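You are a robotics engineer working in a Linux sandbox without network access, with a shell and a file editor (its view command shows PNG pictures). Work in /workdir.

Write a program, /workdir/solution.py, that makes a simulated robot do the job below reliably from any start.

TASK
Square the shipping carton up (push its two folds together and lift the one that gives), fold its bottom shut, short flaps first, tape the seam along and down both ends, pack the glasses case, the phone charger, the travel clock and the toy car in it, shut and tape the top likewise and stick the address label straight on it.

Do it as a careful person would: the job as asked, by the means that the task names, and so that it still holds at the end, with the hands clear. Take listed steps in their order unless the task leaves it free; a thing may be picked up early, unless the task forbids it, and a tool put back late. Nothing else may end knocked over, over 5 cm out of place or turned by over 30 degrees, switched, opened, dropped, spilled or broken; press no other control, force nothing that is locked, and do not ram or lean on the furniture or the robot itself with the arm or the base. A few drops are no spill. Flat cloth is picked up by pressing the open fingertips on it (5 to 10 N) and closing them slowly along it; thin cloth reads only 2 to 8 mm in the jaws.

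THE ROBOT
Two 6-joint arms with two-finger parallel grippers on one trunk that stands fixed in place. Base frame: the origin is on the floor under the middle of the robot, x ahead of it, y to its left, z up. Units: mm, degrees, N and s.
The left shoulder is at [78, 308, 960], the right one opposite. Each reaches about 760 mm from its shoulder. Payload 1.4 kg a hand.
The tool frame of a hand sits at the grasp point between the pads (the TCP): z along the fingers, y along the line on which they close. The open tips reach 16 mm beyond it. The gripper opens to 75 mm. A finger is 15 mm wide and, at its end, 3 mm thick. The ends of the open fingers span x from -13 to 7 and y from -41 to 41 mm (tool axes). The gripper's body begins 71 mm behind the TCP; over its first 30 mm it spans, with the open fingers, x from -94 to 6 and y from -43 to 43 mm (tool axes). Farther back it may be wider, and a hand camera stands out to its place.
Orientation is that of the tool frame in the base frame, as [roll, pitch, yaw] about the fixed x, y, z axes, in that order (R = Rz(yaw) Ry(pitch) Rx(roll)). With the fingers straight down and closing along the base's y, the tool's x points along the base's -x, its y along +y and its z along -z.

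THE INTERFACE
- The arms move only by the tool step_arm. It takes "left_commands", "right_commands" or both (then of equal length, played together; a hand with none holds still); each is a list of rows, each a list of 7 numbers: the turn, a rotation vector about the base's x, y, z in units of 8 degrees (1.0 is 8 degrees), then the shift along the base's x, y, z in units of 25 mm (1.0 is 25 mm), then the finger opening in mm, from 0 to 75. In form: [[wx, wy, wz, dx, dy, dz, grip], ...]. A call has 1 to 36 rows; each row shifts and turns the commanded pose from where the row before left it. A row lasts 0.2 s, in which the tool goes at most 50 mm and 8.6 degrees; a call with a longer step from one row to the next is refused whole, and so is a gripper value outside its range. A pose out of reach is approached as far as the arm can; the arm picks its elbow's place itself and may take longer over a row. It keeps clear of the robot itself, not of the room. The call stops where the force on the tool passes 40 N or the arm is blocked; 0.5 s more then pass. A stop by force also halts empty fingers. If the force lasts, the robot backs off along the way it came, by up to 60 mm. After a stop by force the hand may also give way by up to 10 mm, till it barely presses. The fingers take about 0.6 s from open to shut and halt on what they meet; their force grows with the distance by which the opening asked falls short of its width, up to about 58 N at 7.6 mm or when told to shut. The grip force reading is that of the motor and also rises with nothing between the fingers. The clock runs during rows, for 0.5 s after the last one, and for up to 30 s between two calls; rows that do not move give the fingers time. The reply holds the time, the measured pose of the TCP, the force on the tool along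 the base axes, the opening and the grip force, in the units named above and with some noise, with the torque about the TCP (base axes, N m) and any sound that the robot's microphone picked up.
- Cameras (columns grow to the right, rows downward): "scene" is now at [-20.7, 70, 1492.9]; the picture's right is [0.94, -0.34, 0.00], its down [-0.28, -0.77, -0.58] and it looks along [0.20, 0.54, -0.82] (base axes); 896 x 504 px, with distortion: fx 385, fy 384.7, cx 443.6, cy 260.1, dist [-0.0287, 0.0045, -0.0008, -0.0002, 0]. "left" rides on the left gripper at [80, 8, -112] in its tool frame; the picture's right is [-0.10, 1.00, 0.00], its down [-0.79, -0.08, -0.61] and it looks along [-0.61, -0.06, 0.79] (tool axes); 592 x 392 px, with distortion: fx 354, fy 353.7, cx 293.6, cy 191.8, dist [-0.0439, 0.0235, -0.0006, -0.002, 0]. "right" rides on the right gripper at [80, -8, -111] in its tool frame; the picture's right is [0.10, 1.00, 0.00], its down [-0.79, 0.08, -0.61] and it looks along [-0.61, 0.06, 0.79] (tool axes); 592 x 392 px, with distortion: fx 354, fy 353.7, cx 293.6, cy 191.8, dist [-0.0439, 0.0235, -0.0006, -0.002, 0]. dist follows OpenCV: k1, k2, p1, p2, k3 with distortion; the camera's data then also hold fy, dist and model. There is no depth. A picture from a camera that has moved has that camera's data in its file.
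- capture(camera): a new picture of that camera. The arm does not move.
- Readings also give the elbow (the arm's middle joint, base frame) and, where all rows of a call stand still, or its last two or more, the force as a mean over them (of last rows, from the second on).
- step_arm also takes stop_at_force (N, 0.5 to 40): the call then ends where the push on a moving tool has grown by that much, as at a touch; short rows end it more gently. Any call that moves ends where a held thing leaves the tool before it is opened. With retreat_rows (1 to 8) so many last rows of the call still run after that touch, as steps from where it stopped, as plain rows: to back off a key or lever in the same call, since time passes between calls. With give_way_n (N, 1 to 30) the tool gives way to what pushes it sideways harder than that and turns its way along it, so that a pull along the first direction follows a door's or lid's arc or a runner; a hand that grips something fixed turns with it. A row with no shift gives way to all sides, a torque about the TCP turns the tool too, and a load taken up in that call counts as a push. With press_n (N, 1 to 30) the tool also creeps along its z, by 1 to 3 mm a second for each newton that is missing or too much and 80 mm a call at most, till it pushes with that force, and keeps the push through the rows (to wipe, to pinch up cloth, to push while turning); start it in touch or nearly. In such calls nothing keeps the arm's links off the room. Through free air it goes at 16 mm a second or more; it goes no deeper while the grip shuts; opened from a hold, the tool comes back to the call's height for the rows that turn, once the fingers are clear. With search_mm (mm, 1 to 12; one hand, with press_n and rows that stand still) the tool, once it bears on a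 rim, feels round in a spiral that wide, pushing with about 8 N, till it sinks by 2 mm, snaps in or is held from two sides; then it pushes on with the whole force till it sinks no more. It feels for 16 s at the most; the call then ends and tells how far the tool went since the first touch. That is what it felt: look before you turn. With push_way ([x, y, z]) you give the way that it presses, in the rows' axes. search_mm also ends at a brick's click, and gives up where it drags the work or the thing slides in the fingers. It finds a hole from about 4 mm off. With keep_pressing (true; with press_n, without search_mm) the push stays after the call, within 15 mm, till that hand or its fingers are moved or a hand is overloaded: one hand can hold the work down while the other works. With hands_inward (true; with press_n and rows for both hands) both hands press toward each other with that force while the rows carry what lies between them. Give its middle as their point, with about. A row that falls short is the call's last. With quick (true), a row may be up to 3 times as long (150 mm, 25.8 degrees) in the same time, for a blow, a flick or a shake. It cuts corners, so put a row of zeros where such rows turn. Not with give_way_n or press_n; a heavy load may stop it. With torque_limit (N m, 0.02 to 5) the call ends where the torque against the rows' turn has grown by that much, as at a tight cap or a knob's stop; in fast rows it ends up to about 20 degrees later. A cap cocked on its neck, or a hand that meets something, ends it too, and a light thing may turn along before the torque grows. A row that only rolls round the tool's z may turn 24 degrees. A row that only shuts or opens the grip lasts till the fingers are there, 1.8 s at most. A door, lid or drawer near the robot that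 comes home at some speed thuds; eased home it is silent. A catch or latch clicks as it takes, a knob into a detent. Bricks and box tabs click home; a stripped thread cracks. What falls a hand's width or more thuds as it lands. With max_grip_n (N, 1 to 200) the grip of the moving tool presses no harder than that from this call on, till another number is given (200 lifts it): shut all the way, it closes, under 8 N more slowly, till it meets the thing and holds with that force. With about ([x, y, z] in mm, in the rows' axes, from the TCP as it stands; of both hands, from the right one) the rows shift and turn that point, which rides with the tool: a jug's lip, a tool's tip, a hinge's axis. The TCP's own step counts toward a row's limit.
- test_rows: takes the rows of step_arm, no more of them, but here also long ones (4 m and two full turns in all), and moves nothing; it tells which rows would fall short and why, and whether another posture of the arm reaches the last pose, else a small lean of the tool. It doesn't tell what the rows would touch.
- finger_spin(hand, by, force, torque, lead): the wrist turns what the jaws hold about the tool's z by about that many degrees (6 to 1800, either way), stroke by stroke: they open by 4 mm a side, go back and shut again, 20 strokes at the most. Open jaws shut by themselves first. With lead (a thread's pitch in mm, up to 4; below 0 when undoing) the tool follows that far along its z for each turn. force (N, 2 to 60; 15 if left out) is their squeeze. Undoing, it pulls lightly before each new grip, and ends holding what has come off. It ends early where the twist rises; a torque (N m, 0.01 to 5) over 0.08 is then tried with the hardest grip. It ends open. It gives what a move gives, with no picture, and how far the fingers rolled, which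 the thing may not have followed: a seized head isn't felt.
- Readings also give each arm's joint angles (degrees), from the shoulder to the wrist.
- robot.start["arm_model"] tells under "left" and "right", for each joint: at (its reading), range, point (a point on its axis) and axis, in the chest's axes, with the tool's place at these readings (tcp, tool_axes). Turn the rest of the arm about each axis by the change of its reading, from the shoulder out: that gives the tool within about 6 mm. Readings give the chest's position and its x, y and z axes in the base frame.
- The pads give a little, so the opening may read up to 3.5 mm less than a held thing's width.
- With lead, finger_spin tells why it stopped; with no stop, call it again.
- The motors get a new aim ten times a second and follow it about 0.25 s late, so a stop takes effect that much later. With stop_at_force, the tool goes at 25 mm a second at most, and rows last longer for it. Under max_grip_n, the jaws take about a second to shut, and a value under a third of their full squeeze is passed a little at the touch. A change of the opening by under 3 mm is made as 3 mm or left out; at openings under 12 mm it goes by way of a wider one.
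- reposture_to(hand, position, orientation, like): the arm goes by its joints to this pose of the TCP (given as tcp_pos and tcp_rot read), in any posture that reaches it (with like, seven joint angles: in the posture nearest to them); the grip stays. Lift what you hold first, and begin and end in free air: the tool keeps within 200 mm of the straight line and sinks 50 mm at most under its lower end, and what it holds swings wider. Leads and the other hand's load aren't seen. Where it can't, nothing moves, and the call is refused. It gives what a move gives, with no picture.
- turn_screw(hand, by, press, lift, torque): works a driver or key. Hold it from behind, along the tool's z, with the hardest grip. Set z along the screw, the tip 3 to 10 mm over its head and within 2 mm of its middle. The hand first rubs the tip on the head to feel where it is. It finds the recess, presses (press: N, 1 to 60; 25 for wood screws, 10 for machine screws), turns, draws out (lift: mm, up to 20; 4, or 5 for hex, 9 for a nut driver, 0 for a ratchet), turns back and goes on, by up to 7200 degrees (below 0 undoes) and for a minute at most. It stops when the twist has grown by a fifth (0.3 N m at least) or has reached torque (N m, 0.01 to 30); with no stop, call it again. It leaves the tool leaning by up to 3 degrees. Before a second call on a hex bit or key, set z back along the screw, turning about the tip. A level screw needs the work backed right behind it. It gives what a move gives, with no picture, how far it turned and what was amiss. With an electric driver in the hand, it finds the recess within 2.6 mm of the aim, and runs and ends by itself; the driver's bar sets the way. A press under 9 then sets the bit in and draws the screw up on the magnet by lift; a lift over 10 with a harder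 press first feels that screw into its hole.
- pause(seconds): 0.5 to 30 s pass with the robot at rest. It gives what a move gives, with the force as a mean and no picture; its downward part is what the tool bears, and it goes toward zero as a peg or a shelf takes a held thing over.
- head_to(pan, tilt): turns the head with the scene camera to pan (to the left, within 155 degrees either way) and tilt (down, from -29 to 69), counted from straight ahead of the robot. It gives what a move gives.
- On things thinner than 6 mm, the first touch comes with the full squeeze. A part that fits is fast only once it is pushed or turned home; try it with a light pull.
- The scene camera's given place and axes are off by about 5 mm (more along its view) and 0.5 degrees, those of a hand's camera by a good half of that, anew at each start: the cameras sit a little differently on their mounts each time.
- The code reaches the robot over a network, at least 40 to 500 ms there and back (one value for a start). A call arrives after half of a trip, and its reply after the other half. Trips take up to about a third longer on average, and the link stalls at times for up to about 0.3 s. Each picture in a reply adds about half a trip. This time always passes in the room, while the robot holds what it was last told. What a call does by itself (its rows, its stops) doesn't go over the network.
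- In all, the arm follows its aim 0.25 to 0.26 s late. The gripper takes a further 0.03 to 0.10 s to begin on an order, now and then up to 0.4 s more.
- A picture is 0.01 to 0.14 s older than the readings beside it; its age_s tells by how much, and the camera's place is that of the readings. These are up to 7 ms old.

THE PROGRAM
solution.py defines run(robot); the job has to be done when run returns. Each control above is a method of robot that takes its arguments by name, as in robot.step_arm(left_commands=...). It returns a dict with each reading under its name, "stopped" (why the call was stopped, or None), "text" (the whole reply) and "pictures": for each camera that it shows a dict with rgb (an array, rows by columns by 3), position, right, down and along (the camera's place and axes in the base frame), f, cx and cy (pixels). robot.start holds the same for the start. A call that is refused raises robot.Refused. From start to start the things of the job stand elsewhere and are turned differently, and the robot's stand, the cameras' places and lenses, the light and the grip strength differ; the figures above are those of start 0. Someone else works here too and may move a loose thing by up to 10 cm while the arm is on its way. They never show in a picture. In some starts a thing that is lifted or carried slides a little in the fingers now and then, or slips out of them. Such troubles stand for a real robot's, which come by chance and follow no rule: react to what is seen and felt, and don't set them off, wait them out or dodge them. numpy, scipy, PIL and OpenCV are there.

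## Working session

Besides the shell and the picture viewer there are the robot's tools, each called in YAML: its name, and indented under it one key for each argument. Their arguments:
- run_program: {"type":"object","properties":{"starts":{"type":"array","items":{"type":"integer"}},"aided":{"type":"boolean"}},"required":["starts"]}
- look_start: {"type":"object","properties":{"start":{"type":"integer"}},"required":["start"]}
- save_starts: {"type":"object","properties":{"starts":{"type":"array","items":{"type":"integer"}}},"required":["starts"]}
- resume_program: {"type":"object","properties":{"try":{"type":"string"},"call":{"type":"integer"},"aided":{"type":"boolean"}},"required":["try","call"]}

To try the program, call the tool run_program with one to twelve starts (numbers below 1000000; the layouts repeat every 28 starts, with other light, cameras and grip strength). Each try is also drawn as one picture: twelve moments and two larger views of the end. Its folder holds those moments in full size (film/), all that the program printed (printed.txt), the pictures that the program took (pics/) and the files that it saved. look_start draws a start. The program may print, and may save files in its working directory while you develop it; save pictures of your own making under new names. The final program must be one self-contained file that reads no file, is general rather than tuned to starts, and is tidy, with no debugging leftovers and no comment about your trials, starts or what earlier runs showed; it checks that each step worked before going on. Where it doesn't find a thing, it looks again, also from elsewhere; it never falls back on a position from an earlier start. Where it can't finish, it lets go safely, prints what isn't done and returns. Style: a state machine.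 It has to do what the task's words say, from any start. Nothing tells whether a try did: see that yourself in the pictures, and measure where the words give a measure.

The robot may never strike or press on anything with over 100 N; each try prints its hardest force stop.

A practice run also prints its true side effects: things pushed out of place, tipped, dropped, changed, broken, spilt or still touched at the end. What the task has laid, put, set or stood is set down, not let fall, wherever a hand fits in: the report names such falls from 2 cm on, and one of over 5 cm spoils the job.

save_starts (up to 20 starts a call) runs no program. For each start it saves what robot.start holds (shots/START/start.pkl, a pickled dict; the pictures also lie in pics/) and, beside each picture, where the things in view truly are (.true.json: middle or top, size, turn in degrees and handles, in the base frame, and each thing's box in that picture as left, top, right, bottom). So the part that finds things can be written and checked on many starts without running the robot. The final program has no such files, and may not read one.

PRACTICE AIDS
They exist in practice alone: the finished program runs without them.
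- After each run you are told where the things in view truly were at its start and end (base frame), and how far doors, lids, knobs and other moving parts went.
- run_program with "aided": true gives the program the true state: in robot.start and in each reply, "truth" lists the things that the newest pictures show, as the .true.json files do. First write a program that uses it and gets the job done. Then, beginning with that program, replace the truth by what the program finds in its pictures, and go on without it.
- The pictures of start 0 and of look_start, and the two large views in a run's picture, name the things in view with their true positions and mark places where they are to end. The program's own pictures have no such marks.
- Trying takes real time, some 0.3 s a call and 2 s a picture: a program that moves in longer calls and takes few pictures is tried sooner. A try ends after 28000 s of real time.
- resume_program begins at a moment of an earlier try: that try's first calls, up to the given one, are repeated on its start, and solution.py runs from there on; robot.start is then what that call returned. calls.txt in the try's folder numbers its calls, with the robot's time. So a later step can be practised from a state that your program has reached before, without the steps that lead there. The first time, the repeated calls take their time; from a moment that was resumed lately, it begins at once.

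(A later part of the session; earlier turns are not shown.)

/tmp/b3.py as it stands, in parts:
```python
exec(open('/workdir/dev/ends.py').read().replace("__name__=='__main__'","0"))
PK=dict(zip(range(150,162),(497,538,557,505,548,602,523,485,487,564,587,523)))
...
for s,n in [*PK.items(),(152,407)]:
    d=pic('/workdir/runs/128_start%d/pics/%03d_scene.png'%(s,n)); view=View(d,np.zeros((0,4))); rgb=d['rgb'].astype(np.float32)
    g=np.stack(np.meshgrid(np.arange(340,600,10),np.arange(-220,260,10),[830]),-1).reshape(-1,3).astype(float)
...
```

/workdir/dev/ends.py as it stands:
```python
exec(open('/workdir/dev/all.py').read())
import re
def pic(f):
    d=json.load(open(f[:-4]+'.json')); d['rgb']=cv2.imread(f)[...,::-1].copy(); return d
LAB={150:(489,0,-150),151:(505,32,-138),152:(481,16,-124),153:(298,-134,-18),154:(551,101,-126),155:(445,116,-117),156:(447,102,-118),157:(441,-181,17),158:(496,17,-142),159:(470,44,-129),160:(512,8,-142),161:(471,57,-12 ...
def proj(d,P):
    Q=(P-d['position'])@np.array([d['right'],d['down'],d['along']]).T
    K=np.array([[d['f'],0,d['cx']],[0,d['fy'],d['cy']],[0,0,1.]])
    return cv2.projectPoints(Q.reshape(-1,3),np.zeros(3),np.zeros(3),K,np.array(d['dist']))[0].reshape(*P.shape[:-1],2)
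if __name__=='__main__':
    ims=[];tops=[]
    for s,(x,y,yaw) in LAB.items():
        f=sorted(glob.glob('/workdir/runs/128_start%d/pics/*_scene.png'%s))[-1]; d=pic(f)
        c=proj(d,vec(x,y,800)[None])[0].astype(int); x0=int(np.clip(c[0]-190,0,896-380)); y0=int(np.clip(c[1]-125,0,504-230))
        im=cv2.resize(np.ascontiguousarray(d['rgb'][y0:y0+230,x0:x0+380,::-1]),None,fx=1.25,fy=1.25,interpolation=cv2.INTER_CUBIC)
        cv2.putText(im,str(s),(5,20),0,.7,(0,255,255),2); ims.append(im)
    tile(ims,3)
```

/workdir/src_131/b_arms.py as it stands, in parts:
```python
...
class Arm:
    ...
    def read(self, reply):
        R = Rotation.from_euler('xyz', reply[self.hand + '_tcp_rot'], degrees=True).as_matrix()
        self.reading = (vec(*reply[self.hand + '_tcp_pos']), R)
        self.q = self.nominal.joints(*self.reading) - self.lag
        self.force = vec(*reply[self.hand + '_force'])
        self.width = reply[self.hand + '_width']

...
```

run_program:
  starts: [174,175,176,177,178,179,180,181,182,183,184,185]

```text
start 174: the program ran to its end; ended at 1966 s after 916 calls; force stops 0; side effects: none; picture: runs/131_start174/film.png
truly, at the start (base frame, mm): glasses case middle [545.0, -399.0, 762.0], turned -113.0 degrees; shipping carton inside top [483.0, 43.0, 818.0], turned -101.0 degrees; phone charger middle [496.0, -291.0, 758.0], turned -119.0 degrees; travel clock middle [461.0, -358.0, 772.0], turned -110.0 degrees; toy car middle [427.0, -428.0, 763.0], turned -112.0 degrees; address label middle [718.0, -343.0, 815.0], turned -68.0 degrees; shipping carton right bottom flap middle [408.0, -131.0, 744.0], turned to -0.0 degrees (shut 90.0, open 0.0); shipping carton back bottom flap middle [411.0, -96.0,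 751.0], turned to 0.0 degrees (shut 90.0, open 0.0); shipping carton front bottom flap middle [440.0, 51.0, 742.0], turned to 0.0 degrees (shut 90.0, open 0.0); shipping carton right wall middle [491.0, -147.0, 744.0], turned to 2.0 degrees (shut 90.0, open 0.0); shipping carton left bottom flap middle [450.0, 85.0, 748.0], turned to 0.0 degrees (shut 90.0, open 0.0); shipping carton back wall middle [498.0, -113.0, 751.0], turned to 178.0 degrees (shut 90.0, open 0.0); lost property tray middle [503.0, -380.0, 747.0], turned -115.0 degrees; shipping carton right top flap middle [575.0, -164.0, 744.0], turned to -0.0 degrees (shut 90.0, open 0.0); shipping carton left wall middle [534.0, 69.0, 748.0], turned to 2.0 degrees (shut 90.0, open 0.0); shipping carton back top flap middle [585.0, -130.0, 751.0], turned to 0.0 degrees (shut 90.0, open 0.0)
truly, at the end (base frame, mm): shipping carton middle [532.0, 100.0, 792.0], turned -32.0 degrees; address label middle [439.0, 40.0, 845.0], turned -121.0 degrees
truly, parts that move: shipping carton right bottom flap turns from 90 (shut) to 0 (open) degrees: -0 at the start, -4.5 to 165.6 on the way, 89.7 at the end; shipping carton back bottom flap turns from 90 (shut) to 0 (open) degrees: 0 at the start, -2.2 to 90.4 on the way, 90 at the end; shipping carton front bottom flap turns from 90 (shut) to 0 (open) degrees: 0 at the start, -3.5 to 90.4 on the way, 90 at the end; shipping carton right wall turns from 90 (shut) to 0 (open) degrees: 2 at the start, 2 to 90.6 on the way, 90.6 at the end; shipping carton left bottom flap turns from 90 (shut) to 0 (open) degrees: 0 at the start, -2.6 to 164.3 on the way, 89.7 at the end; shipping carton back wall turns from 90 (shut) to 0 (open) degrees: 178 at the start, 45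 to 178 on the way, 89.4 at the end; shipping carton right top flap turns from 90 (shut) to 0 (open) degrees: -0 at the start, -1.2 to 136.6 on the way, 90 at the end; shipping carton left wall turns from 90 (shut) to 0 (open) degrees: 2 at the start, 2 to 135 on the way, 90.6 at the end
fold_short_flaps: the carton is out of square
pack: the arm was stopped (stopped in row 4 (right hand): the held thing left the tool; the commanded pose is now the measured one)
pack: the arm was stopped (stopped in row 5 (right hand): the held thing left the tool; the commanded pose is now the measured one)
pack: the arm was stopped (stopped in row 6 (right hand): the held thing left the tool; the commanded pose is now the measured one)
pack: the arm was stopped (stopped in row 6 (right hand): the held thing left the tool; the commanded pose is now the measured one)

start 175: the program ran to its end; ended at 1829 s after 760 calls; force stops 0; side effects: none; picture: runs/131_start175/film.png
truly, at the start (base frame, mm): shipping carton middle [499.0, 232.0, 742.0], turned -80.0 degrees; glasses case middle [507.0, -178.0, 762.0], turned 102.0 degrees; shipping carton inside top [455.0, 224.0, 818.0], turned -80.0 degrees; phone charger middle [610.0, -239.0, 758.0], turned 96.0 degrees; travel clock middle [600.0, -164.0, 772.0], turned 105.0 degrees; toy car middle [587.0, -87.0, 763.0], turned 103.0 degrees; address label middle [732.0, -202.0, 815.0], turned -65.0 degrees; shipping carton right bottom flap middle [448.0, 35.0, 744.0], turned to -0.0 degrees (shut 90.0, open 0.0); shipping carton back bottom flap middle [438.0, 69.0, 751.0], turned to 0.0 degrees (shut 90.0, open 0.0); shipping carton front bottom flap middle [411.0, 216.0, 742.0], turned to 0.0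 degrees (shut 90.0, open 0.0); shipping carton left bottom flap middle [409.0, 252.0, 748.0], turned to 0.0 degrees (shut 90.0, open 0.0); lost property tray middle [553.0, -170.0, 747.0], turned 100.0 degrees; shipping carton back wall middle [526.0, 85.0, 751.0], turned to 178.0 degrees (shut 90.0, open 0.0); shipping carton left wall middle [492.0, 267.0, 748.0], turned to 2.0 degrees (shut 90.0, open 0.0); shipping carton back top flap middle [613.0, 101.0, 751.0], turned to 0.0 degrees (shut 90.0, open 0.0); shipping carton left top flap middle [576.0, 282.0, 748.0], turned to 0.0 degrees (shut 90.0, open 0.0)
truly, at the end (base frame, mm): address label middle [438.0, 110.0, 845.0], turned -118.0 degrees
truly, parts that move: shipping carton right bottom flap turns from 90 (shut) to 0 (open) degrees: -0 at the start, -0 to 166.7 on the way, 89.7 at the end; shipping carton back bottom flap turns from 90 (shut) to 0 (open) degrees: 0 at the start, -8.1 to 90.4 on the way, 90 at the end; shipping carton front bottom flap turns from 90 (shut) to 0 (open) degrees: 0 at the start, -1.5 to 90.3 on the way, 90 at the end; shipping carton left bottom flap turns from 90 (shut) to 0 (open) degrees: 0 at the start, -0.4 to 163.7 on the way, 89.7 at the end; shipping carton back wall turns from 90 (shut) to 0 (open) degrees: 178 at the start, 45 to 178 on the way, 92.6 at the end; shipping carton left wall turns from 90 (shut) to 0 (open) degrees: 2 at the start, 2 to 135 on the way, 87.4 at the end; shipping carton back top flap turns from 90 (shut) to 0 (open) degrees: 0 at the start, -4.6 to 90.3 on the way, 90.3 at the end; shipping carton left top flap turns from 90 (shut) to 0 (open) degrees: 0 at the start, 0 to 132.3 on the way, 90 at the end

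start 176: the program ran to its end; ended at 1770 s after 642 calls; force stops 0; side effects: none; picture: runs/131_start176/film.png
truly, at the start (base frame, mm): shipping carton middle [462.0, 203.0, 742.0], turned -75.0 degrees; glasses case middle [516.0, -234.0, 762.0], turned 29.0 degrees; shipping carton inside top [419.0, 192.0, 818.0], turned -75.0 degrees; phone charger middle [488.0, -350.0, 758.0], turned 23.0 degrees; travel clock middle [557.0, -319.0, 772.0], turned 32.0 degrees; toy car middle [626.0, -284.0, 763.0], turned 30.0 degrees; address label middle [702.0, -152.0, 815.0], turned -78.0 degrees; shipping carton front bottom flap middle [376.0, 181.0, 742.0], turned to 0.0 degrees (shut 90.0, open 0.0); shipping carton left bottom flap middle [371.0, 216.0, 748.0], turned to 0.0 degrees (shut 90.0, open 0.0); shipping carton back bottom flap middle [414.0, 36.0, 751.0], turned to 0.0 degrees (shut 90.0, open 0.0); shipping carton left wall middle [454.0, 237.0, 748.0], turned to 2.0 degrees (shut 90.0, open 0.0); shipping carton right bottom flap middle [427.0, 3.0, 744.0], turned to -0.0 degrees (shut 90.0, open 0.0); shipping carton back wall middle [500.0, 58.0, 751.0], turned to 178.0 degrees (shut 90.0, open 0.0); shipping carton left top flap middle [536.0, 259.0, 748.0], turned to 0.0 degrees (shut 90.0, open 0.0); shipping carton front top flap middle [548.0, 226.0, 742.0], turned to 0.0 degrees (shut 90.0, open 0.0); shipping carton back top flap middle [586.0, 81.0, 751.0], turned to 0.0 degrees (shut 90.0, open 0.0)
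truly, at the end (base frame, mm): address label middle [393.0, -1.0, 845.0], turned -135.0 degrees
truly, parts that move: shipping carton front bottom flap turns from 90 (shut) to 0 (open) degrees: 0 at the start, 0 to 90.3 on the way, 90 at the end; shipping carton left bottom flap turns from 90 (shut) to 0 (open) degrees: 0 at the start, -0.8 to 163.2 on the way, 89.7 at the end; shipping carton back bottom flap turns from 90 (shut) to 0 (open) degrees: 0 at the start, -7.1 to 90.3 on the way, 90 at the end; shipping carton left wall turns from 90 (shut) to 0 (open) degrees: 2 at the start, 2 to 135 on the way, 90.2 at the end; shipping carton right bottom flap turns from 90 (shut) to 0 (open) degrees: -0 at the start, -0.6 to 165 on the way, 89.7 at the end; shipping carton back wall turns from 90 (shut) to 0 (open) degrees: 178 at the start, 45 to 178 on the way, 89.8 at the end; shipping carton left top flap turns from 90 (shut) to 0 (open) degrees: 0 at the start, 0 to 134 on the way, 90 at the end; shipping carton front top flap turns from 90 (shut) to 0 (open) degrees: 0 at the start, -4 to 90.3 on the way, 90.2 at the end

start 177: the program ran to its end; ended at 1810 s after 703 calls; force stops 0; side effects: none; picture: runs/131_start177/film.png
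truly, at the start (base frame, mm): shipping carton middle [457.0, 234.0, 742.0], turned -86.0 degrees; glasses case middle [465.0, -183.0, 762.0], turned -84.0 degrees; shipping carton inside top [412.0, 231.0, 818.0], turned -86.0 degrees; phone charger middle [369.0, -113.0, 758.0], turned -90.0 degrees; travel clock middle [371.0, -188.0, 772.0], turned -81.0 degrees; toy car middle [377.0, -266.0, 763.0], turned -83.0 degrees; address label middle [604.0, -231.0, 815.0], turned -71.0 degrees; shipping carton front bottom flap middle [368.0, 228.0, 742.0], turned to 0.0 degrees (shut 90.0, open 0.0); shipping carton left bottom flap middle [370.0, 263.0, 748.0], turned to 0.0 degrees (shut 90.0, open 0.0); shipping carton back bottom flap middle [378.0, 79.0, 751.0], turned to 0.0 degrees (shut 90.0, open 0.0); shipping carton right bottom flap middle [384.0, 44.0, 744.0], turned to -0.0 degrees (shut 90.0, open 0.0); lost property tray middle [419.0, -186.0, 747.0], turned -86.0 degrees; shipping carton left wall middle [455.0, 269.0, 748.0], turned to 2.0 degrees (shut 90.0, open 0.0); shipping carton back wall middle [467.0, 84.0, 751.0], turned to 178.0 degrees (shut 90.0, open 0.0); shipping carton right wall middle [469.0, 49.0, 744.0], turned to 2.0 degrees (shut 90.0, open 0.0); red tape gun middle [405.0, 430.0, 769.0], turned 1.0 degrees
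truly, at the end (base frame, mm): shipping carton middle [542.0, 196.0, 792.0], turned -30.0 degrees; address label middle [459.0, 124.0, 845.0], turned -118.0 degrees
truly, parts that move: shipping carton front bottom flap turns from 90 (shut) to 0 (open) degrees: 0 at the start, -0.4 to 90.3 on the way, 90 at the end; shipping carton left bottom flap turns from 90 (shut) to 0 (open) degrees: 0 at the start, -0.1 to 164.5 on the way, 89.7 at the end; shipping carton back bottom flap turns from 90 (shut) to 0 (open) degrees: 0 at the start, -7.9 to 90.3 on the way, 90 at the end; shipping carton right bottom flap turns from 90 (shut) to 0 (open) degrees: -0 at the start, -0.1 to 166.7 on the way, 89.7 at the end; shipping carton left wall turns from 90 (shut) to 0 (open) degrees: 2 at the start, 2 to 135 on the way, 87.5 at the end; shipping carton back wall turns from 90 (shut) to 0 (open) degrees: 178 at the start, 45 to 178 on the way, 92.5 at the end; shipping carton right wall turns from 90 (shut) to 0 (open) degrees: 2 at the start, 2 to 90 on the way, 87.5 at the end; shipping carton left top flap turns from 90 (shut) to 0 (open) degrees: 0 at the start, -0.1 to 134 on the way, 90 at the end
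square_up: the hands have no room

start 178: the program ran to its end; ended at 1585 s after 673 calls; force stops 0; side effects: none; picture: runs/131_start178/film.png
truly, at the start (base frame, mm): glasses case middle [438.0, -317.0, 762.0], turned -81.0 degrees; shipping carton inside top [457.0, 83.0, 818.0], turned -96.0 degrees; phone charger middle [338.0, -251.0, 758.0], turned -87.0 degrees; travel clock middle [344.0, -327.0, 772.0], turned -78.0 degrees; toy car middle [354.0, -404.0, 763.0], turned -80.0 degrees; address label middle [580.0, -325.0, 815.0], turned -82.0 degrees; lost property tray middle [392.0, -323.0, 747.0], turned -83.0 degrees; shipping carton front bottom flap middle [413.0, 88.0, 742.0], turned to 0.0 degrees (shut 90.0, open 0.0); shipping carton left bottom flap middle [421.0, 122.0, 748.0], turned to 0.0 degrees (shut 90.0, open 0.0); shipping carton right bottom flap middle [398.0, -97.0, 744.0], turned to -0.0 degrees (shut 90.0, open 0.0); shipping carton back bottom flap middle [398.0, -61.0, 751.0], turned to 0.0 degrees (shut 90.0, open 0.0); shipping carton right wall middle [482.0, -106.0, 744.0], turned to 2.0 degrees (shut 90.0, open 0.0); shipping carton left wall middle [505.0, 114.0, 748.0], turned to 2.0 degrees (shut 90.0, open 0.0); shipping carton back wall middle [486.0, -71.0, 751.0], turned to 178.0 degrees (shut 90.0, open 0.0); label feeder middle [606.0, -322.0, 777.0], turned -82.0 degrees; shipping carton right top flap middle [567.0, -114.0, 744.0], turned to -0.0 degrees (shut 90.0, open 0.0)
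truly, at the end (base frame, mm): address label middle [484.0, -6.0, 845.0], turned -145.0 degrees
truly, parts that move: shipping carton front bottom flap turns from 90 (shut) to 0 (open) degrees: 0 at the start, -1.7 to 90.4 on the way, 90 at the end; shipping carton left bottom flap turns from 90 (shut) to 0 (open) degrees: 0 at the start, -0.9 to 165.2 on the way, 89.7 at the end; shipping carton right bottom flap turns from 90 (shut) to 0 (open) degrees: -0 at the start, -1 to 163.5 on the way, 89.7 at the end; shipping carton back bottom flap turns from 90 (shut) to 0 (open) degrees: 0 at the start, -9.1 to 90.4 on the way, 90 at the end; shipping carton right wall turns from 90 (shut) to 0 (open) degrees: 2 at the start, 2 to 92.4 on the way, 89.6 at the end; shipping carton left wall turns from 90 (shut) to 0 (open) degrees: 2 at the start, 2 to 135 on the way, 89.6 at the end; shipping carton back wall turns from 90 (shut) to 0 (open) degrees: 178 at the start, 45 to 178 on the way, 90.4 at the end; shipping carton right top flap turns from 90 (shut) to 0 (open) degrees: -0 at the start, -0.2 to 164 on the way, 90 at the end

start 179: the program ran to its end; ended at 1760 s after 715 calls; force stops 0; side effects: none; picture: runs/131_start179/film.png
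truly, at the start (base frame, mm): shipping carton middle [526.0, 170.0, 742.0], turned -94.0 degrees; glasses case middle [596.0, -256.0, 762.0], turned -63.0 degrees; shipping carton inside top [481.0, 174.0, 818.0], turned -94.0 degrees; phone charger middle [482.0, -224.0, 758.0], turned -69.0 degrees; travel clock middle [510.0, -294.0, 772.0], turned -60.0 degrees; toy car middle [543.0, -365.0, 763.0], turned -62.0 degrees; address label middle [741.0, -232.0, 815.0], turned -79.0 degrees; shipping carton front bottom flap middle [437.0, 177.0, 742.0], turned to 0.0 degrees (shut 90.0, open 0.0); shipping carton left bottom flap middle [443.0, 212.0, 748.0], turned to 0.0 degrees (shut 90.0, open 0.0); shipping carton back bottom flap middle [426.0, 28.0, 751.0], turned to 0.0 degrees (shut 90.0, open 0.0); shipping carton right bottom flap middle [427.0, -8.0, 744.0], turned to -0.0 degrees (shut 90.0, open 0.0); lost property tray middle [555.0, -276.0, 747.0], turned -65.0 degrees; shipping carton left wall middle [528.0, 205.0, 748.0], turned to 2.0 degrees (shut 90.0, open 0.0); shipping carton back wall middle [514.0, 21.0, 751.0], turned to 178.0 degrees (shut 90.0, open 0.0); shipping carton right top flap middle [596.0, -21.0, 744.0], turned to -0.0 degrees (shut 90.0, open 0.0); shipping carton left top flap middle [613.0, 199.0, 748.0], turned to 0.0 degrees (shut 90.0, open 0.0)
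truly, at the end (base frame, mm): address label middle [498.0, 35.0, 845.0], turned -143.0 degrees
truly, parts that move: shipping carton front bottom flap turns from 90 (shut) to 0 (open) degrees: 0 at the start, -0.1 to 90.5 on the way, 90 at the end; shipping carton left bottom flap turns from 90 (shut) to 0 (open) degrees: 0 at the start, -0.7 to 165 on the way, 89.7 at the end; shipping carton back bottom flap turns from 90 (shut) to 0 (open) degrees: 0 at the start, -8.7 to 90.4 on the way, 90 at the end; shipping carton right bottom flap turns from 90 (shut) to 0 (open) degrees: -0 at the start, -0.6 to 166 on the way, 89.7 at the end; shipping carton left wall turns from 90 (shut) to 0 (open) degrees: 2 at the start, 2 to 135 on the way, 90.8 at the end; shipping carton back wall turns from 90 (shut) to 0 (open) degrees: 178 at the start, 45 to 178 on the way, 89.2 at the end; shipping carton right top flap turns from 90 (shut) to 0 (open) degrees: -0 at the start, -0 to 146.6 on the way, 90 at the end; shipping carton left top flap turns from 90 (shut) to 0 (open) degrees: 0 at the start, 0 to 134 on the way, 90 at the end

start 180: the program ran to its end; ended at 1590 s after 701 calls; force stops 1, the hardest at 42 N; side effects: none; picture: runs/131_start180/film.png
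truly, at the start (base frame, mm): glasses case middle [432.0, -372.0, 762.0], turned -94.0 degrees; shipping carton inside top [429.0, 78.0, 818.0], turned -117.0 degrees; phone charger middle [350.0, -285.0, 758.0], turned -100.0 degrees; travel clock middle [339.0, -360.0, 772.0], turned -91.0 degrees; toy car middle [330.0, -437.0, 763.0], turned -93.0 degrees; address label middle [554.0, -431.0, 815.0], turned -96.0 degrees; shipping carton back bottom flap middle [321.0, -35.0, 751.0], turned to 0.0 degrees (shut 90.0, open 0.0); shipping carton right bottom flap middle [309.0, -68.0, 744.0], turned to -0.0 degrees (shut 90.0, open 0.0); shipping carton front bottom flap middle [390.0, 98.0, 742.0], turned to 0.0 degrees (shut 90.0, open 0.0); shipping carton back wall middle [400.0, -76.0, 751.0], turned to 178.0 degrees (shut 90.0, open 0.0); shipping carton left bottom flap middle [410.0, 128.0, 748.0], turned to 0.0 degrees (shut 90.0, open 0.0); shipping carton right wall middle [384.0, -107.0, 744.0], turned to 2.0 degrees (shut 90.0, open 0.0); shipping carton left wall middle [485.0, 89.0, 748.0], turned to 2.0 degrees (shut 90.0, open 0.0); shipping carton back top flap middle [479.0, -117.0, 751.0], turned to 0.0 degrees (shut 90.0, open 0.0); shipping carton right top flap middle [460.0, -146.0, 744.0], turned to -0.0 degrees (shut 90.0, open 0.0); shipping carton front top flap middle [548.0, 17.0, 742.0], turned to 0.0 degrees (shut 90.0, open 0.0)
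truly, at the end (base frame, mm): shipping carton middle [586.0, -61.0, 792.0], turned -66.0 degrees; address label middle [508.0, -141.0, 845.0], turned 25.0 degrees
truly, parts that move: shipping carton back bottom flap turns from 90 (shut) to 0 (open) degrees: 0 at the start, -7.5 to 90.3 on the way, 90 at the end; shipping carton right bottom flap turns from 90 (shut) to 0 (open) degrees: -0 at the start, -1.3 to 164.5 on the way, 89.7 at the end; shipping carton front bottom flap turns from 90 (shut) to 0 (open) degrees: 0 at the start, 0 to 90.3 on the way, 90 at the end; shipping carton back wall turns from 90 (shut) to 0 (open) degrees: 178 at the start, 45 to 178 on the way, 92.6 at the end; shipping carton left bottom flap turns from 90 (shut) to 0 (open) degrees: 0 at the start, -1.4 to 165.3 on the way, 89.7 at the end; shipping carton right wall turns from 90 (shut) to 0 (open) degrees: 2 at the start, 2 to 88.4 on the way, 87.4 at the end; shipping carton left wall turns from 90 (shut) to 0 (open) degrees: 2 at the start, 2 to 135 on the way, 87.4 at the end; shipping carton back top flap turns from 90 (shut) to 0 (open) degrees: 0 at the start, -6.4 to 90.3 on the way, 90.3 at the end
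pack: the arm was stopped (stopped in row 1 (right hand): the force on the tool passed its limit at 42 N (the readings are from after the stop); the commanded pose is now the measured one)

start 181: the program ran to its end; ended at 2135 s after 795 calls; force stops 0; side effects: none; picture: runs/131_start181/film.png
truly, at the start (base frame, mm): glasses case middle [209.0, -406.0, 762.0], turned 87.0 degrees; phone charger middle [293.0, -491.0, 758.0], turned 81.0 degrees; travel clock middle [303.0, -416.0, 772.0], turned 90.0 degrees; toy car middle [309.0, -338.0, 763.0], turned 88.0 degrees; address label middle [490.0, -402.0, 815.0], turned -94.0 degrees; shipping carton back bottom flap middle [265.0, 22.0, 751.0], turned to 0.0 degrees (shut 90.0, open 0.0); shipping carton back wall middle [337.0, -30.0, 751.0], turned to 178.0 degrees (shut 90.0, open 0.0); shipping carton right wall middle [316.0, -59.0, 744.0], turned to 2.0 degrees (shut 90.0, open 0.0); lost property tray middle [255.0, -410.0, 747.0], turned 85.0 degrees; shipping carton front bottom flap middle [354.0, 143.0, 742.0], turned to 0.0 degrees (shut 90.0, open 0.0); shipping carton left bottom flap middle [378.0, 170.0, 748.0], turned to 0.0 degrees (shut 90.0, open 0.0); shipping carton back top flap middle [409.0, -82.0, 751.0], turned to 0.0 degrees (shut 90.0, open 0.0); shipping carton right top flap middle [385.0, -108.0, 744.0], turned to -0.0 degrees (shut 90.0, open 0.0); label feeder middle [516.0, -404.0, 777.0], turned -94.0 degrees; shipping carton left wall middle [446.0, 119.0, 748.0], turned to 2.0 degrees (shut 90.0, open 0.0); shipping carton front top flap middle [497.0, 39.0, 742.0], turned to 0.0 degrees (shut 90.0, open 0.0)
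truly, at the end (base frame, mm): shipping carton middle [426.0, -34.0, 792.0], turned -99.0 degrees; address label middle [318.0, -58.0, 845.0], turned -9.0 degrees
truly, parts that move: shipping carton back bottom flap turns from 90 (shut) to 0 (open) degrees: 0 at the start, -8.2 to 90.5 on the way, 90 at the end; shipping carton back wall turns from 90 (shut) to 0 (open) degrees: 178 at the start, 45 to 178 on the way, 90.2 at the end; shipping carton right wall turns from 90 (shut) to 0 (open) degrees: 2 at the start, 2 to 135 on the way, 89.8 at the end; shipping carton front bottom flap turns from 90 (shut) to 0 (open) degrees: 0 at the start, 0 to 90.4 on the way, 90 at the end; shipping carton left bottom flap turns from 90 (shut) to 0 (open) degrees: 0 at the start, -0.3 to 162.6 on the way, 89.7 at the end; shipping carton back top flap turns from 90 (shut) to 0 (open) degrees: 0 at the start, -7.9 to 90.3 on the way, 90.2 at the end; shipping carton right top flap turns from 90 (shut) to 0 (open) degrees: -0 at the start, -0.4 to 155.7 on the way, 89.9 at the end; shipping carton left wall turns from 90 (shut) to 0 (open) degrees: 2 at the start, 2 to 135 on the way, 89.8 at the end
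pack: the hands have no room
tape: the carton has been moved

start 182: the program ran to its end; ended at 2051 s after 793 calls; force stops 0; side effects: none; picture: runs/131_start182/film.png
truly, at the start (base frame, mm): shipping carton middle [425.0, 262.0, 742.0], turned -93.0 degrees; glasses case middle [553.0, -133.0, 762.0], turned -78.0 degrees; shipping carton inside top [381.0, 265.0, 818.0], turned -93.0 degrees; phone charger middle [450.0, -73.0, 758.0], turned -84.0 degrees; travel clock middle [460.0, -148.0, 772.0], turned -75.0 degrees; toy car middle [474.0, -225.0, 763.0], turned -77.0 degrees; address label middle [684.0, -139.0, 815.0], turned -106.0 degrees; shipping carton front bottom flap middle [336.0, 268.0, 742.0], turned to 0.0 degrees (shut 90.0, open 0.0); shipping carton left bottom flap middle [342.0, 302.0, 748.0], turned to 0.0 degrees (shut 90.0, open 0.0); shipping carton back bottom flap middle [328.0, 118.0, 751.0], turned to 0.0 degrees (shut 90.0, open 0.0); shipping carton left wall middle [427.0, 297.0, 748.0], turned to 2.0 degrees (shut 90.0, open 0.0); shipping carton back wall middle [416.0, 113.0, 751.0], turned to 178.0 degrees (shut 90.0, open 0.0); shipping carton right bottom flap middle [329.0, 83.0, 744.0], turned to -0.0 degrees (shut 90.0, open 0.0); shipping carton right wall middle [414.0, 77.0, 744.0], turned to 2.0 degrees (shut 90.0, open 0.0); shipping carton left top flap middle [512.0, 292.0, 748.0], turned to 0.0 degrees (shut 90.0, open 0.0); shipping carton front top flap middle [514.0, 257.0, 742.0], turned to 0.0 degrees (shut 90.0, open 0.0)
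truly, at the end (base frame, mm): address label middle [550.0, 154.0, 845.0], turned -124.0 degrees
truly, parts that move: shipping carton front bottom flap turns from 90 (shut) to 0 (open) degrees: 0 at the start, -3.7 to 90.3 on the way, 89.9 at the end; shipping carton left bottom flap turns from 90 (shut) to 0 (open) degrees: 0 at the start, 0 to 163.1 on the way, 89.7 at the end; shipping carton back bottom flap turns from 90 (shut) to 0 (open) degrees: 0 at the start, -6.7 to 90.3 on the way, 89.9 at the end; shipping carton left wall turns from 90 (shut) to 0 (open) degrees: 2 at the start, 2 to 135 on the way, 87.4 at the end; shipping carton back wall turns from 90 (shut) to 0 (open) degrees: 178 at the start, 45 to 178 on the way, 92.6 at the end; shipping carton right bottom flap turns from 90 (shut) to 0 (open) degrees: -0 at the start, -0 to 165.7 on the way, 89.7 at the end; shipping carton right wall turns from 90 (shut) to 0 (open) degrees: 2 at the start, 2 to 92.4 on the way, 87.4 at the end; shipping carton left top flap turns from 90 (shut) to 0 (open) degrees: 0 at the start, -0.4 to 133.9 on the way, 90 at the end

start 183: the program ran to its end; ended at 1779 s after 700 calls; force stops 0; side effects: none; picture: runs/131_start183/film.png
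truly, at the start (base frame, mm): shipping carton middle [429.0, 206.0, 742.0], turned 14.0 degrees; glasses case middle [446.0, -167.0, 762.0], turned 96.0 degrees; shipping carton inside top [440.0, 163.0, 818.0], turned 14.0 degrees; phone charger middle [541.0, -239.0, 758.0], turned 90.0 degrees; travel clock middle [540.0, -164.0, 772.0], turned 99.0 degrees; toy car middle [535.0, -86.0, 763.0], turned 97.0 degrees; address label middle [714.0, -111.0, 815.0], turned -48.0 degrees; shipping carton left wall middle [395.0, 198.0, 748.0], turned to 2.0 degrees (shut 90.0, open 0.0); shipping carton left bottom flap middle [415.0, 115.0, 748.0], turned to 0.0 degrees (shut 90.0, open 0.0); shipping carton front bottom flap middle [450.0, 120.0, 742.0], turned to 0.0 degrees (shut 90.0, open 0.0); shipping carton left top flap middle [375.0, 280.0, 748.0], turned to 0.0 degrees (shut 90.0, open 0.0); shipping carton front top flap middle [408.0, 292.0, 742.0], turned to 0.0 degrees (shut 90.0, open 0.0); shipping carton back wall middle [575.0, 241.0, 751.0], turned to 178.0 degrees (shut 90.0, open 0.0); lost property tray middle [492.0, -165.0, 747.0], turned 94.0 degrees; shipping carton back bottom flap middle [596.0, 155.0, 751.0], turned to 0.0 degrees (shut 90.0, open 0.0); shipping carton back top flap middle [554.0, 328.0, 751.0], turned to 0.0 degrees (shut 90.0, open 0.0)
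truly, at the end (base frame, mm): shipping carton middle [538.0, 177.0, 792.0], turned -29.0 degrees; address label middle [452.0, 102.0, 845.0], turned -119.0 degrees
truly, parts that move: shipping carton left wall turns from 90 (shut) to 0 (open) degrees: 2 at the start, 2 to 135 on the way, 88.2 at the end; shipping carton left bottom flap turns from 90 (shut) to 0 (open) degrees: 0 at the start, -0.4 to 163.4 on the way, 89.7 at the end; shipping carton front bottom flap turns from 90 (shut) to 0 (open) degrees: 0 at the start, 0 to 90.3 on the way, 90 at the end; shipping carton left top flap turns from 90 (shut) to 0 (open) degrees: 0 at the start, 0 to 131 on the way, 90 at the end; shipping carton front top flap turns from 90 (shut) to 0 (open) degrees: 0 at the start, -2.6 to 90.3 on the way, 90.2 at the end; shipping carton back wall turns from 90 (shut) to 0 (open) degrees: 178 at the start, 45 to 178 on the way, 91.8 at the end; shipping carton back bottom flap turns from 90 (shut) to 0 (open) degrees: 0 at the start, -6.8 to 90.3 on the way, 90 at the end; shipping carton back top flap turns from 90 (shut) to 0 (open) degrees: 0 at the start, -5.2 to 90.3 on the way, 90.3 at the end

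start 184: the program ran to its end; ended at 1862 s after 749 calls; force stops 0; side effects: none; picture: runs/131_start184/film.png
truly, at the start (base frame, mm): shipping carton middle [359.0, 253.0, 742.0], turned -77.0 degrees; glasses case middle [534.0, -169.0, 762.0], turned -78.0 degrees; shipping carton inside top [316.0, 242.0, 818.0], turned -77.0 degrees; phone charger middle [432.0, -108.0, 758.0], turned -84.0 degrees; travel clock middle [441.0, -183.0, 772.0], turned -75.0 degrees; toy car middle [454.0, -260.0, 763.0], turned -77.0 degrees; address label middle [675.0, -111.0, 815.0], turned -87.0 degrees; shipping carton right bottom flap middle [318.0, 53.0, 744.0], turned to -0.0 degrees (shut 90.0, open 0.0); shipping carton back bottom flap middle [307.0, 86.0, 751.0], turned to 0.0 degrees (shut 90.0, open 0.0); shipping carton right wall middle [401.0, 72.0, 744.0], turned to 2.0 degrees (shut 90.0, open 0.0); lost property tray middle [489.0, -177.0, 747.0], turned -80.0 degrees; shipping carton back wall middle [393.0, 107.0, 751.0], turned to 178.0 degrees (shut 90.0, open 0.0); shipping carton front bottom flap middle [273.0, 232.0, 742.0], turned to 0.0 degrees (shut 90.0, open 0.0); shipping carton left bottom flap middle [268.0, 268.0, 748.0], turned to 0.0 degrees (shut 90.0, open 0.0); shipping carton left wall middle [351.0, 287.0, 748.0], turned to 2.0 degrees (shut 90.0, open 0.0); shipping carton right top flap middle [484.0, 92.0, 744.0], turned to -0.0 degrees (shut 90.0, open 0.0)
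truly, at the end (base frame, mm): address label middle [449.0, 96.0, 845.0], turned -120.0 degrees
truly, parts that move: shipping carton right bottom flap turns from 90 (shut) to 0 (open) degrees: -0 at the start, -0.9 to 167.8 on the way, 89.7 at the end; shipping carton back bottom flap turns from 90 (shut) to 0 (open) degrees: 0 at the start, -7.5 to 90.3 on the way, 90 at the end; shipping carton right wall turns from 90 (shut) to 0 (open) degrees: 2 at the start, 2 to 92.4 on the way, 89.1 at the end; shipping carton back wall turns from 90 (shut) to 0 (open) degrees: 178 at the start, 45 to 178 on the way, 90.9 at the end; shipping carton front bottom flap turns from 90 (shut) to 0 (open) degrees: 0 at the start, 0 to 90.3 on the way, 90 at the end; shipping carton left bottom flap turns from 90 (shut) to 0 (open) degrees: 0 at the start, -0.9 to 164.6 on the way, 89.7 at the end; shipping carton left wall turns from 90 (shut) to 0 (open) degrees: 2 at the start, 2 to 135 on the way, 89.1 at the end; shipping carton right top flap turns from 90 (shut) to 0 (open) degrees: -0 at the start, -0.2 to 163.2 on the way, 90.7 at the end

start 185: the program ran to its end; ended at 1856 s after 704 calls; force stops 0; side effects: none; picture: runs/131_start185/film.png
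truly, at the start (base frame, mm): glasses case middle [363.0, -372.0, 762.0], turned 3.0 degrees; shipping carton inside top [455.0, -1.0, 818.0], turned -78.0 degrees; phone charger middle [288.0, -465.0, 758.0], turned -3.0 degrees; travel clock middle [363.0, -466.0, 772.0], turned 6.0 degrees; toy car middle [441.0, -465.0, 763.0], turned 4.0 degrees; address label middle [574.0, -423.0, 815.0], turned -84.0 degrees; shipping carton left bottom flap middle [409.0, 25.0, 748.0], turned to 0.0 degrees (shut 90.0, open 0.0); shipping carton front bottom flap middle [412.0, -10.0, 742.0], turned to 0.0 degrees (shut 90.0, open 0.0); shipping carton back bottom flap middle [443.0, -156.0, 751.0], turned to 0.0 degrees (shut 90.0, open 0.0); shipping carton left wall middle [492.0, 43.0, 748.0], turned to 2.0 degrees (shut 90.0, open 0.0); shipping carton right bottom flap middle [454.0, -190.0, 744.0], turned to -0.0 degrees (shut 90.0, open 0.0); shipping carton back wall middle [530.0, -138.0, 751.0], turned to 178.0 degrees (shut 90.0, open 0.0); lost property tray middle [364.0, -418.0, 747.0], turned 1.0 degrees; shipping carton left top flap middle [575.0, 61.0, 748.0], turned to 0.0 degrees (shut 90.0, open 0.0); shipping carton front top flap middle [586.0, 27.0, 742.0], turned to 0.0 degrees (shut 90.0, open 0.0); shipping carton back top flap middle [617.0, -120.0, 751.0], turned to 0.0 degrees (shut 90.0, open 0.0)
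truly, at the end (base frame, mm): address label middle [496.0, -35.0, 845.0], turned -152.0 degrees
truly, parts that move: shipping carton left bottom flap turns from 90 (shut) to 0 (open) degrees: 0 at the start, 0 to 164.1 on the way, 89.7 at the end; shipping carton front bottom flap turns from 90 (shut) to 0 (open) degrees: 0 at the start, 0 to 90.3 on the way, 90 at the end; shipping carton back bottom flap turns from 90 (shut) to 0 (open) degrees: 0 at the start, -8.8 to 90.3 on the way, 90 at the end; shipping carton left wall turns from 90 (shut) to 0 (open) degrees: 2 at the start, 2 to 135 on the way, 87.5 at the end; shipping carton right bottom flap turns from 90 (shut) to 0 (open) degrees: -0 at the start, -0 to 165.7 on the way, 89.7 at the end; shipping carton back wall turns from 90 (shut) to 0 (open) degrees: 178 at the start, 45 to 178 on the way, 92.5 at the end; shipping carton left top flap turns from 90 (shut) to 0 (open) degrees: 0 at the start, -1.4 to 134.2 on the way, 90 at the end; shipping carton front top flap turns from 90 (shut) to 0 (open) degrees: 0 at the start, 0 to 90.3 on the way, 90.2 at the end
pack: something is in the hand's way
```

```bash
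cd /workdir; python3 - <<'E' 2>&1 | tail -2
import re
s=open('dev/ends.py').read()
s=re.sub(r'LAB=\{.*\}','LAB={174:(439,40,-121),175:(438,110,-118),176:(393,-1,-135),177:(459,124,-118),178:(484,-6,-145),179:(498,35,-143),180:(508,-141,25),181:(318,-58,-9),182:(550,154,-124),183:(452,102,-119),184:(449,96,-120),185:(496,-35,-152)}',s).replace('128_start','131_start')
open('dev/ends.py','w').write(s)
E
sed -i 's/128_start/131_start/g' dev/ends2.py /tmp/b1.py /tmp/b3.py; cat dev/ends2.py /tmp/b1.py /tmp/b3.py | cut -c1-260; python3 dev/ends.py 2>&1 | tail -1
```

```text
exec(open('/workdir/dev/ends.py').read().replace("__name__=='__main__'","0"))
def crop(d,w=150,h=135,k=1.5):
    rgb=d['rgb'].astype(float); view=View(d,np.zeros((0,4)))
    g=np.stack(np.meshgrid(np.arange(300,660,15),np.arange(-240,300,15),[820]),-1).reshape(-1,3).astype(float)
    m=cv2.blur(np.float32(cardboard(view)).reshape(504,896,-1).mean(-1),(70,70)); P=np.clip(view.project(g),(w//2,h//2),(895-w//2,503-h//2)).astype(int)
    x,y=P[m[P[:,1],P[:,0]].argmax()]; im=rgb[y-h//2:y-h//2+h,x-w//2:x-w//2+w]; im=np.clip(im*125/im.mean(),0,255).astype(np.uint8)
    return cv2.resize(np.ascontiguousarray(im[...,::-1]),None,fx=k,fy=k,interpolation=cv2.INTER_CUBIC)

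rows=[]
for s in LAB:
    F=sorted(glob.glob('/workdir/runs/131_start%d/pics/*.png'%s)); N=[int(os.path.basename(f)[:3]) for f in F]; C=[f.split('_')[-1][:-4] for f in F]
    J=[json.load(open(f[:-4]+'.json')) for f in F]
    st=[i for i in range(len(F)) if C[i]=='left' and N[i]>110 and J[i]['position'][2]>1100 and J[i]['right'][2]>.5]
    ck=[next(k for k in range(i+1,len(F)) if C[k]=='scene' and N[k]==N[k-1]+1) for i in st]
    top=st[-2]; r=max(k for k in range(top) if C[k]=='right'); pk=r+2
    print(s,[N[k] for k in ck],N[pk],[C[k+1] for k in ck])
    ims=[crop(pic(F[k]),170,150,1.45) for k in ck[:2]+[pk]+ck[-2:]]; cv2.putText(ims[0],str(s),(3,18),0,.6,(0,255,255),2); rows+=ims
tile(rows[:30],5,'/tmp/m1.png'); tile(rows[30:],5,'/tmp/m2.png')
exec(open('/workdir/dev/ends.py').read().replace("__name__=='__main__'","0"))
tops=[]
for s,(x,y,yaw) in LAB.items():
    f=sorted(glob.glob('/workdir/runs/131_start%d/pics/*_scene.png'%s))[-1]; d=pic(f); view=View(d,np.zeros((0,4)))
    c0=job_of('127_start138/s*_end.pkl').things['carton']; best=[]
    for sg in (1,-1):
        g=c0.at(vec(*(vec(x,y,0)+heading(yaw+90)*45*sg)[:2],wrap(yaw+90+45,180)-45)); best.append(_match(view,g,36,12))
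    c,share=max(best,key=lambda b:b[1])
    sc,lab=scan(view,whiteness(view),label_on(c,0,0),80,c.yaw+np.arange(75,106,1),3)
    off=(lab.centre-c.centre)@c.R
    print(s,'fit %.2f'%share,'true label yaw - seen carton yaw %.1f'%wrap(yaw-c.yaw,90),'in picture %.0f'%wrap(lab.yaw-c.yaw,90),'offset',off[:2].round())
exec(open('/workdir/dev/ends.py').read().replace("__name__=='__main__'","0"))
PK=dict(zip(range(150,162),(497,538,557,505,548,602,523,485,487,564,587,523)))
ims=[]
for s,n in [*PK.items(),(152,407)]:
    d=pic('/workdir/runs/131_start%d/pics/%03d_scene.png'%(s,n)); view=View(d,np.zeros((0,4))); rgb=d['rgb'].astype(np.float32)
    g=np.stack(np.meshgrid(np.arange(340,600,10),np.arange(-220,260,10),[830]),-1).reshape(-1,3).astype(float)
    m=cv2.blur(rgb.mean(-1),(70,70)); P=view.project(g).astype(int); x,y=P[m[P[:,1],P[:,0]].argmin()]
    if n==407: x,y=view.project(vec(480,0,860)).astype(int)
    im=(255*(rgb[y-85:y+85,x-100:x+100]/255)**(0.5 if n!=407 else 1)).astype(np.uint8)
    im=cv2.resize(np.ascontiguousarray(im[...,::-1]),None,fx=1.4,fy=1.4,interpolation=cv2.INTER_CUBIC); cv2.putText(im,'%d/%d'%(s,n),(3,18),0,.6,(255,0,0),2); ims.append(im)
tile(ims,5)
```

View /tmp/m.png

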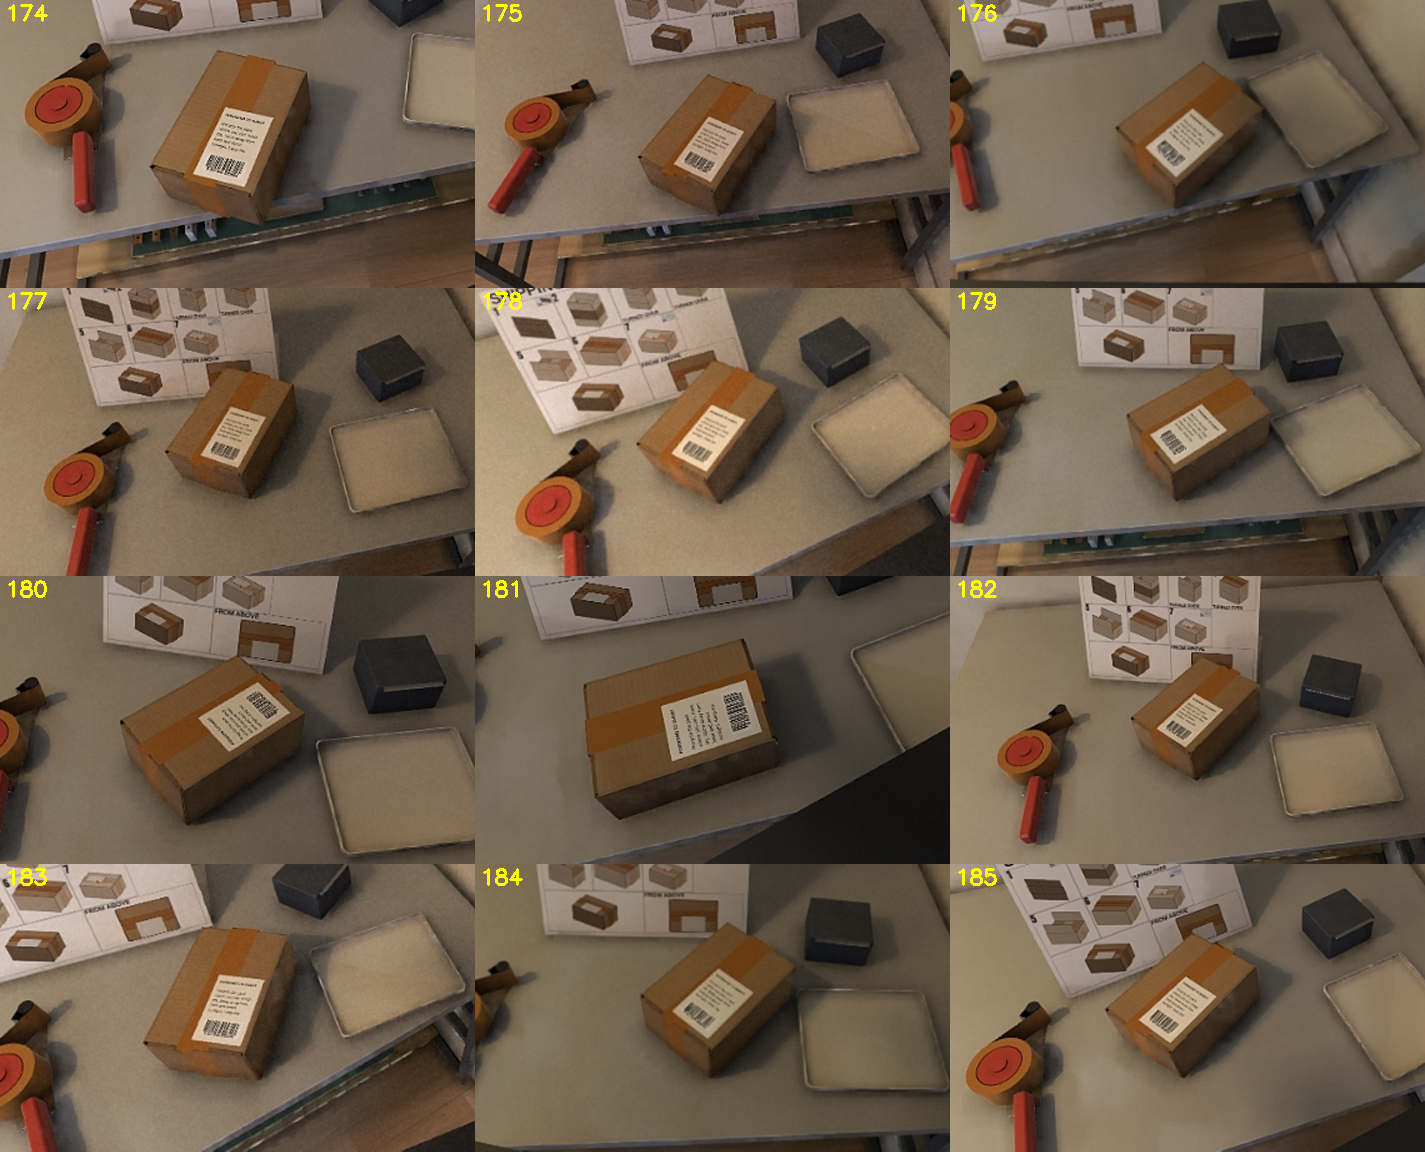

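```bash
cd /workdir && python3 dev/ends2.py 2>&1 | tail -12 | cut -c1-160 | tee /tmp/e2.txt; python3 /tmp/b1.py 2>&1 | grep -v '^ ' | tail -12 | cut -c1-160
```

```text
174 [292, 359, 823, 884] 684 ['scene', 'left', 'scene', 'left']
175 [290, 358, 661, 732] 533 ['scene', 'left', 'scene', 'left']
176 [244, 313, 562, 625] 453 ['scene', 'scene', 'scene', 'left']
177 [271, 340, 612, 683] 494 ['scene', 'scene', 'scene', 'left']
178 [271, 331, 586, 648] 477 ['scene', 'scene', 'scene', 'left']
179 [282, 355, 628, 691] 514 ['scene', 'left', 'scene', 'left']
180 [258, 329, 615, 679] 504 ['scene', 'scene', 'scene', 'left']
181 [277, 354, 692, 760] 548 ['left', 'left', 'left', 'left']
182 [280, 354, 683, 765] 540 ['scene', 'scene', 'scene', 'left']
183 [269, 333, 618, 679] 486 ['scene', 'scene', 'scene', 'left']
184 [288, 358, 651, 720] 530 ['scene', 'scene', 'scene', 'left']
185 [250, 323, 618, 682] 513 ['scene', 'scene', 'scene', 'left']
174 fit 0.92 true label yaw - seen carton yaw 0.1 in picture -2 offset [-47. -21.]
175 fit 0.96 true label yaw - seen carton yaw 0.3 in picture -3 offset [-38. -24.]
176 fit 0.98 true label yaw - seen carton yaw 0.9 in picture -3 offset [-40. -28.]
177 fit 0.95 true label yaw - seen carton yaw 0.4 in picture -3 offset [-41. -25.]
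178 fit 0.98 true label yaw - seen carton yaw 1.0 in picture -1 offset [-39. -31.]
179 fit 0.96 true label yaw - seen carton yaw 0.6 in picture -3 offset [-44. -24.]
180 fit 0.96 true label yaw - seen carton yaw 0.0 in picture -3 offset [ 37. -27.]
181 fit 0.99 true label yaw - seen carton yaw 0.5 in picture -2 offset [ 41. -27.]
182 fit 0.88 true label yaw - seen carton yaw 0.4 in picture -3 offset [-47. -21.]
183 fit 0.96 true label yaw - seen carton yaw -0.1 in picture -2 offset [-39. -28.]
184 fit 0.98 true label yaw - seen carton yaw 0.5 in picture -3 offset [-40. -20.]
185 fit 0.90 true label yaw - seen carton yaw -0.1 in picture 1 offset [-37. -31.]
```

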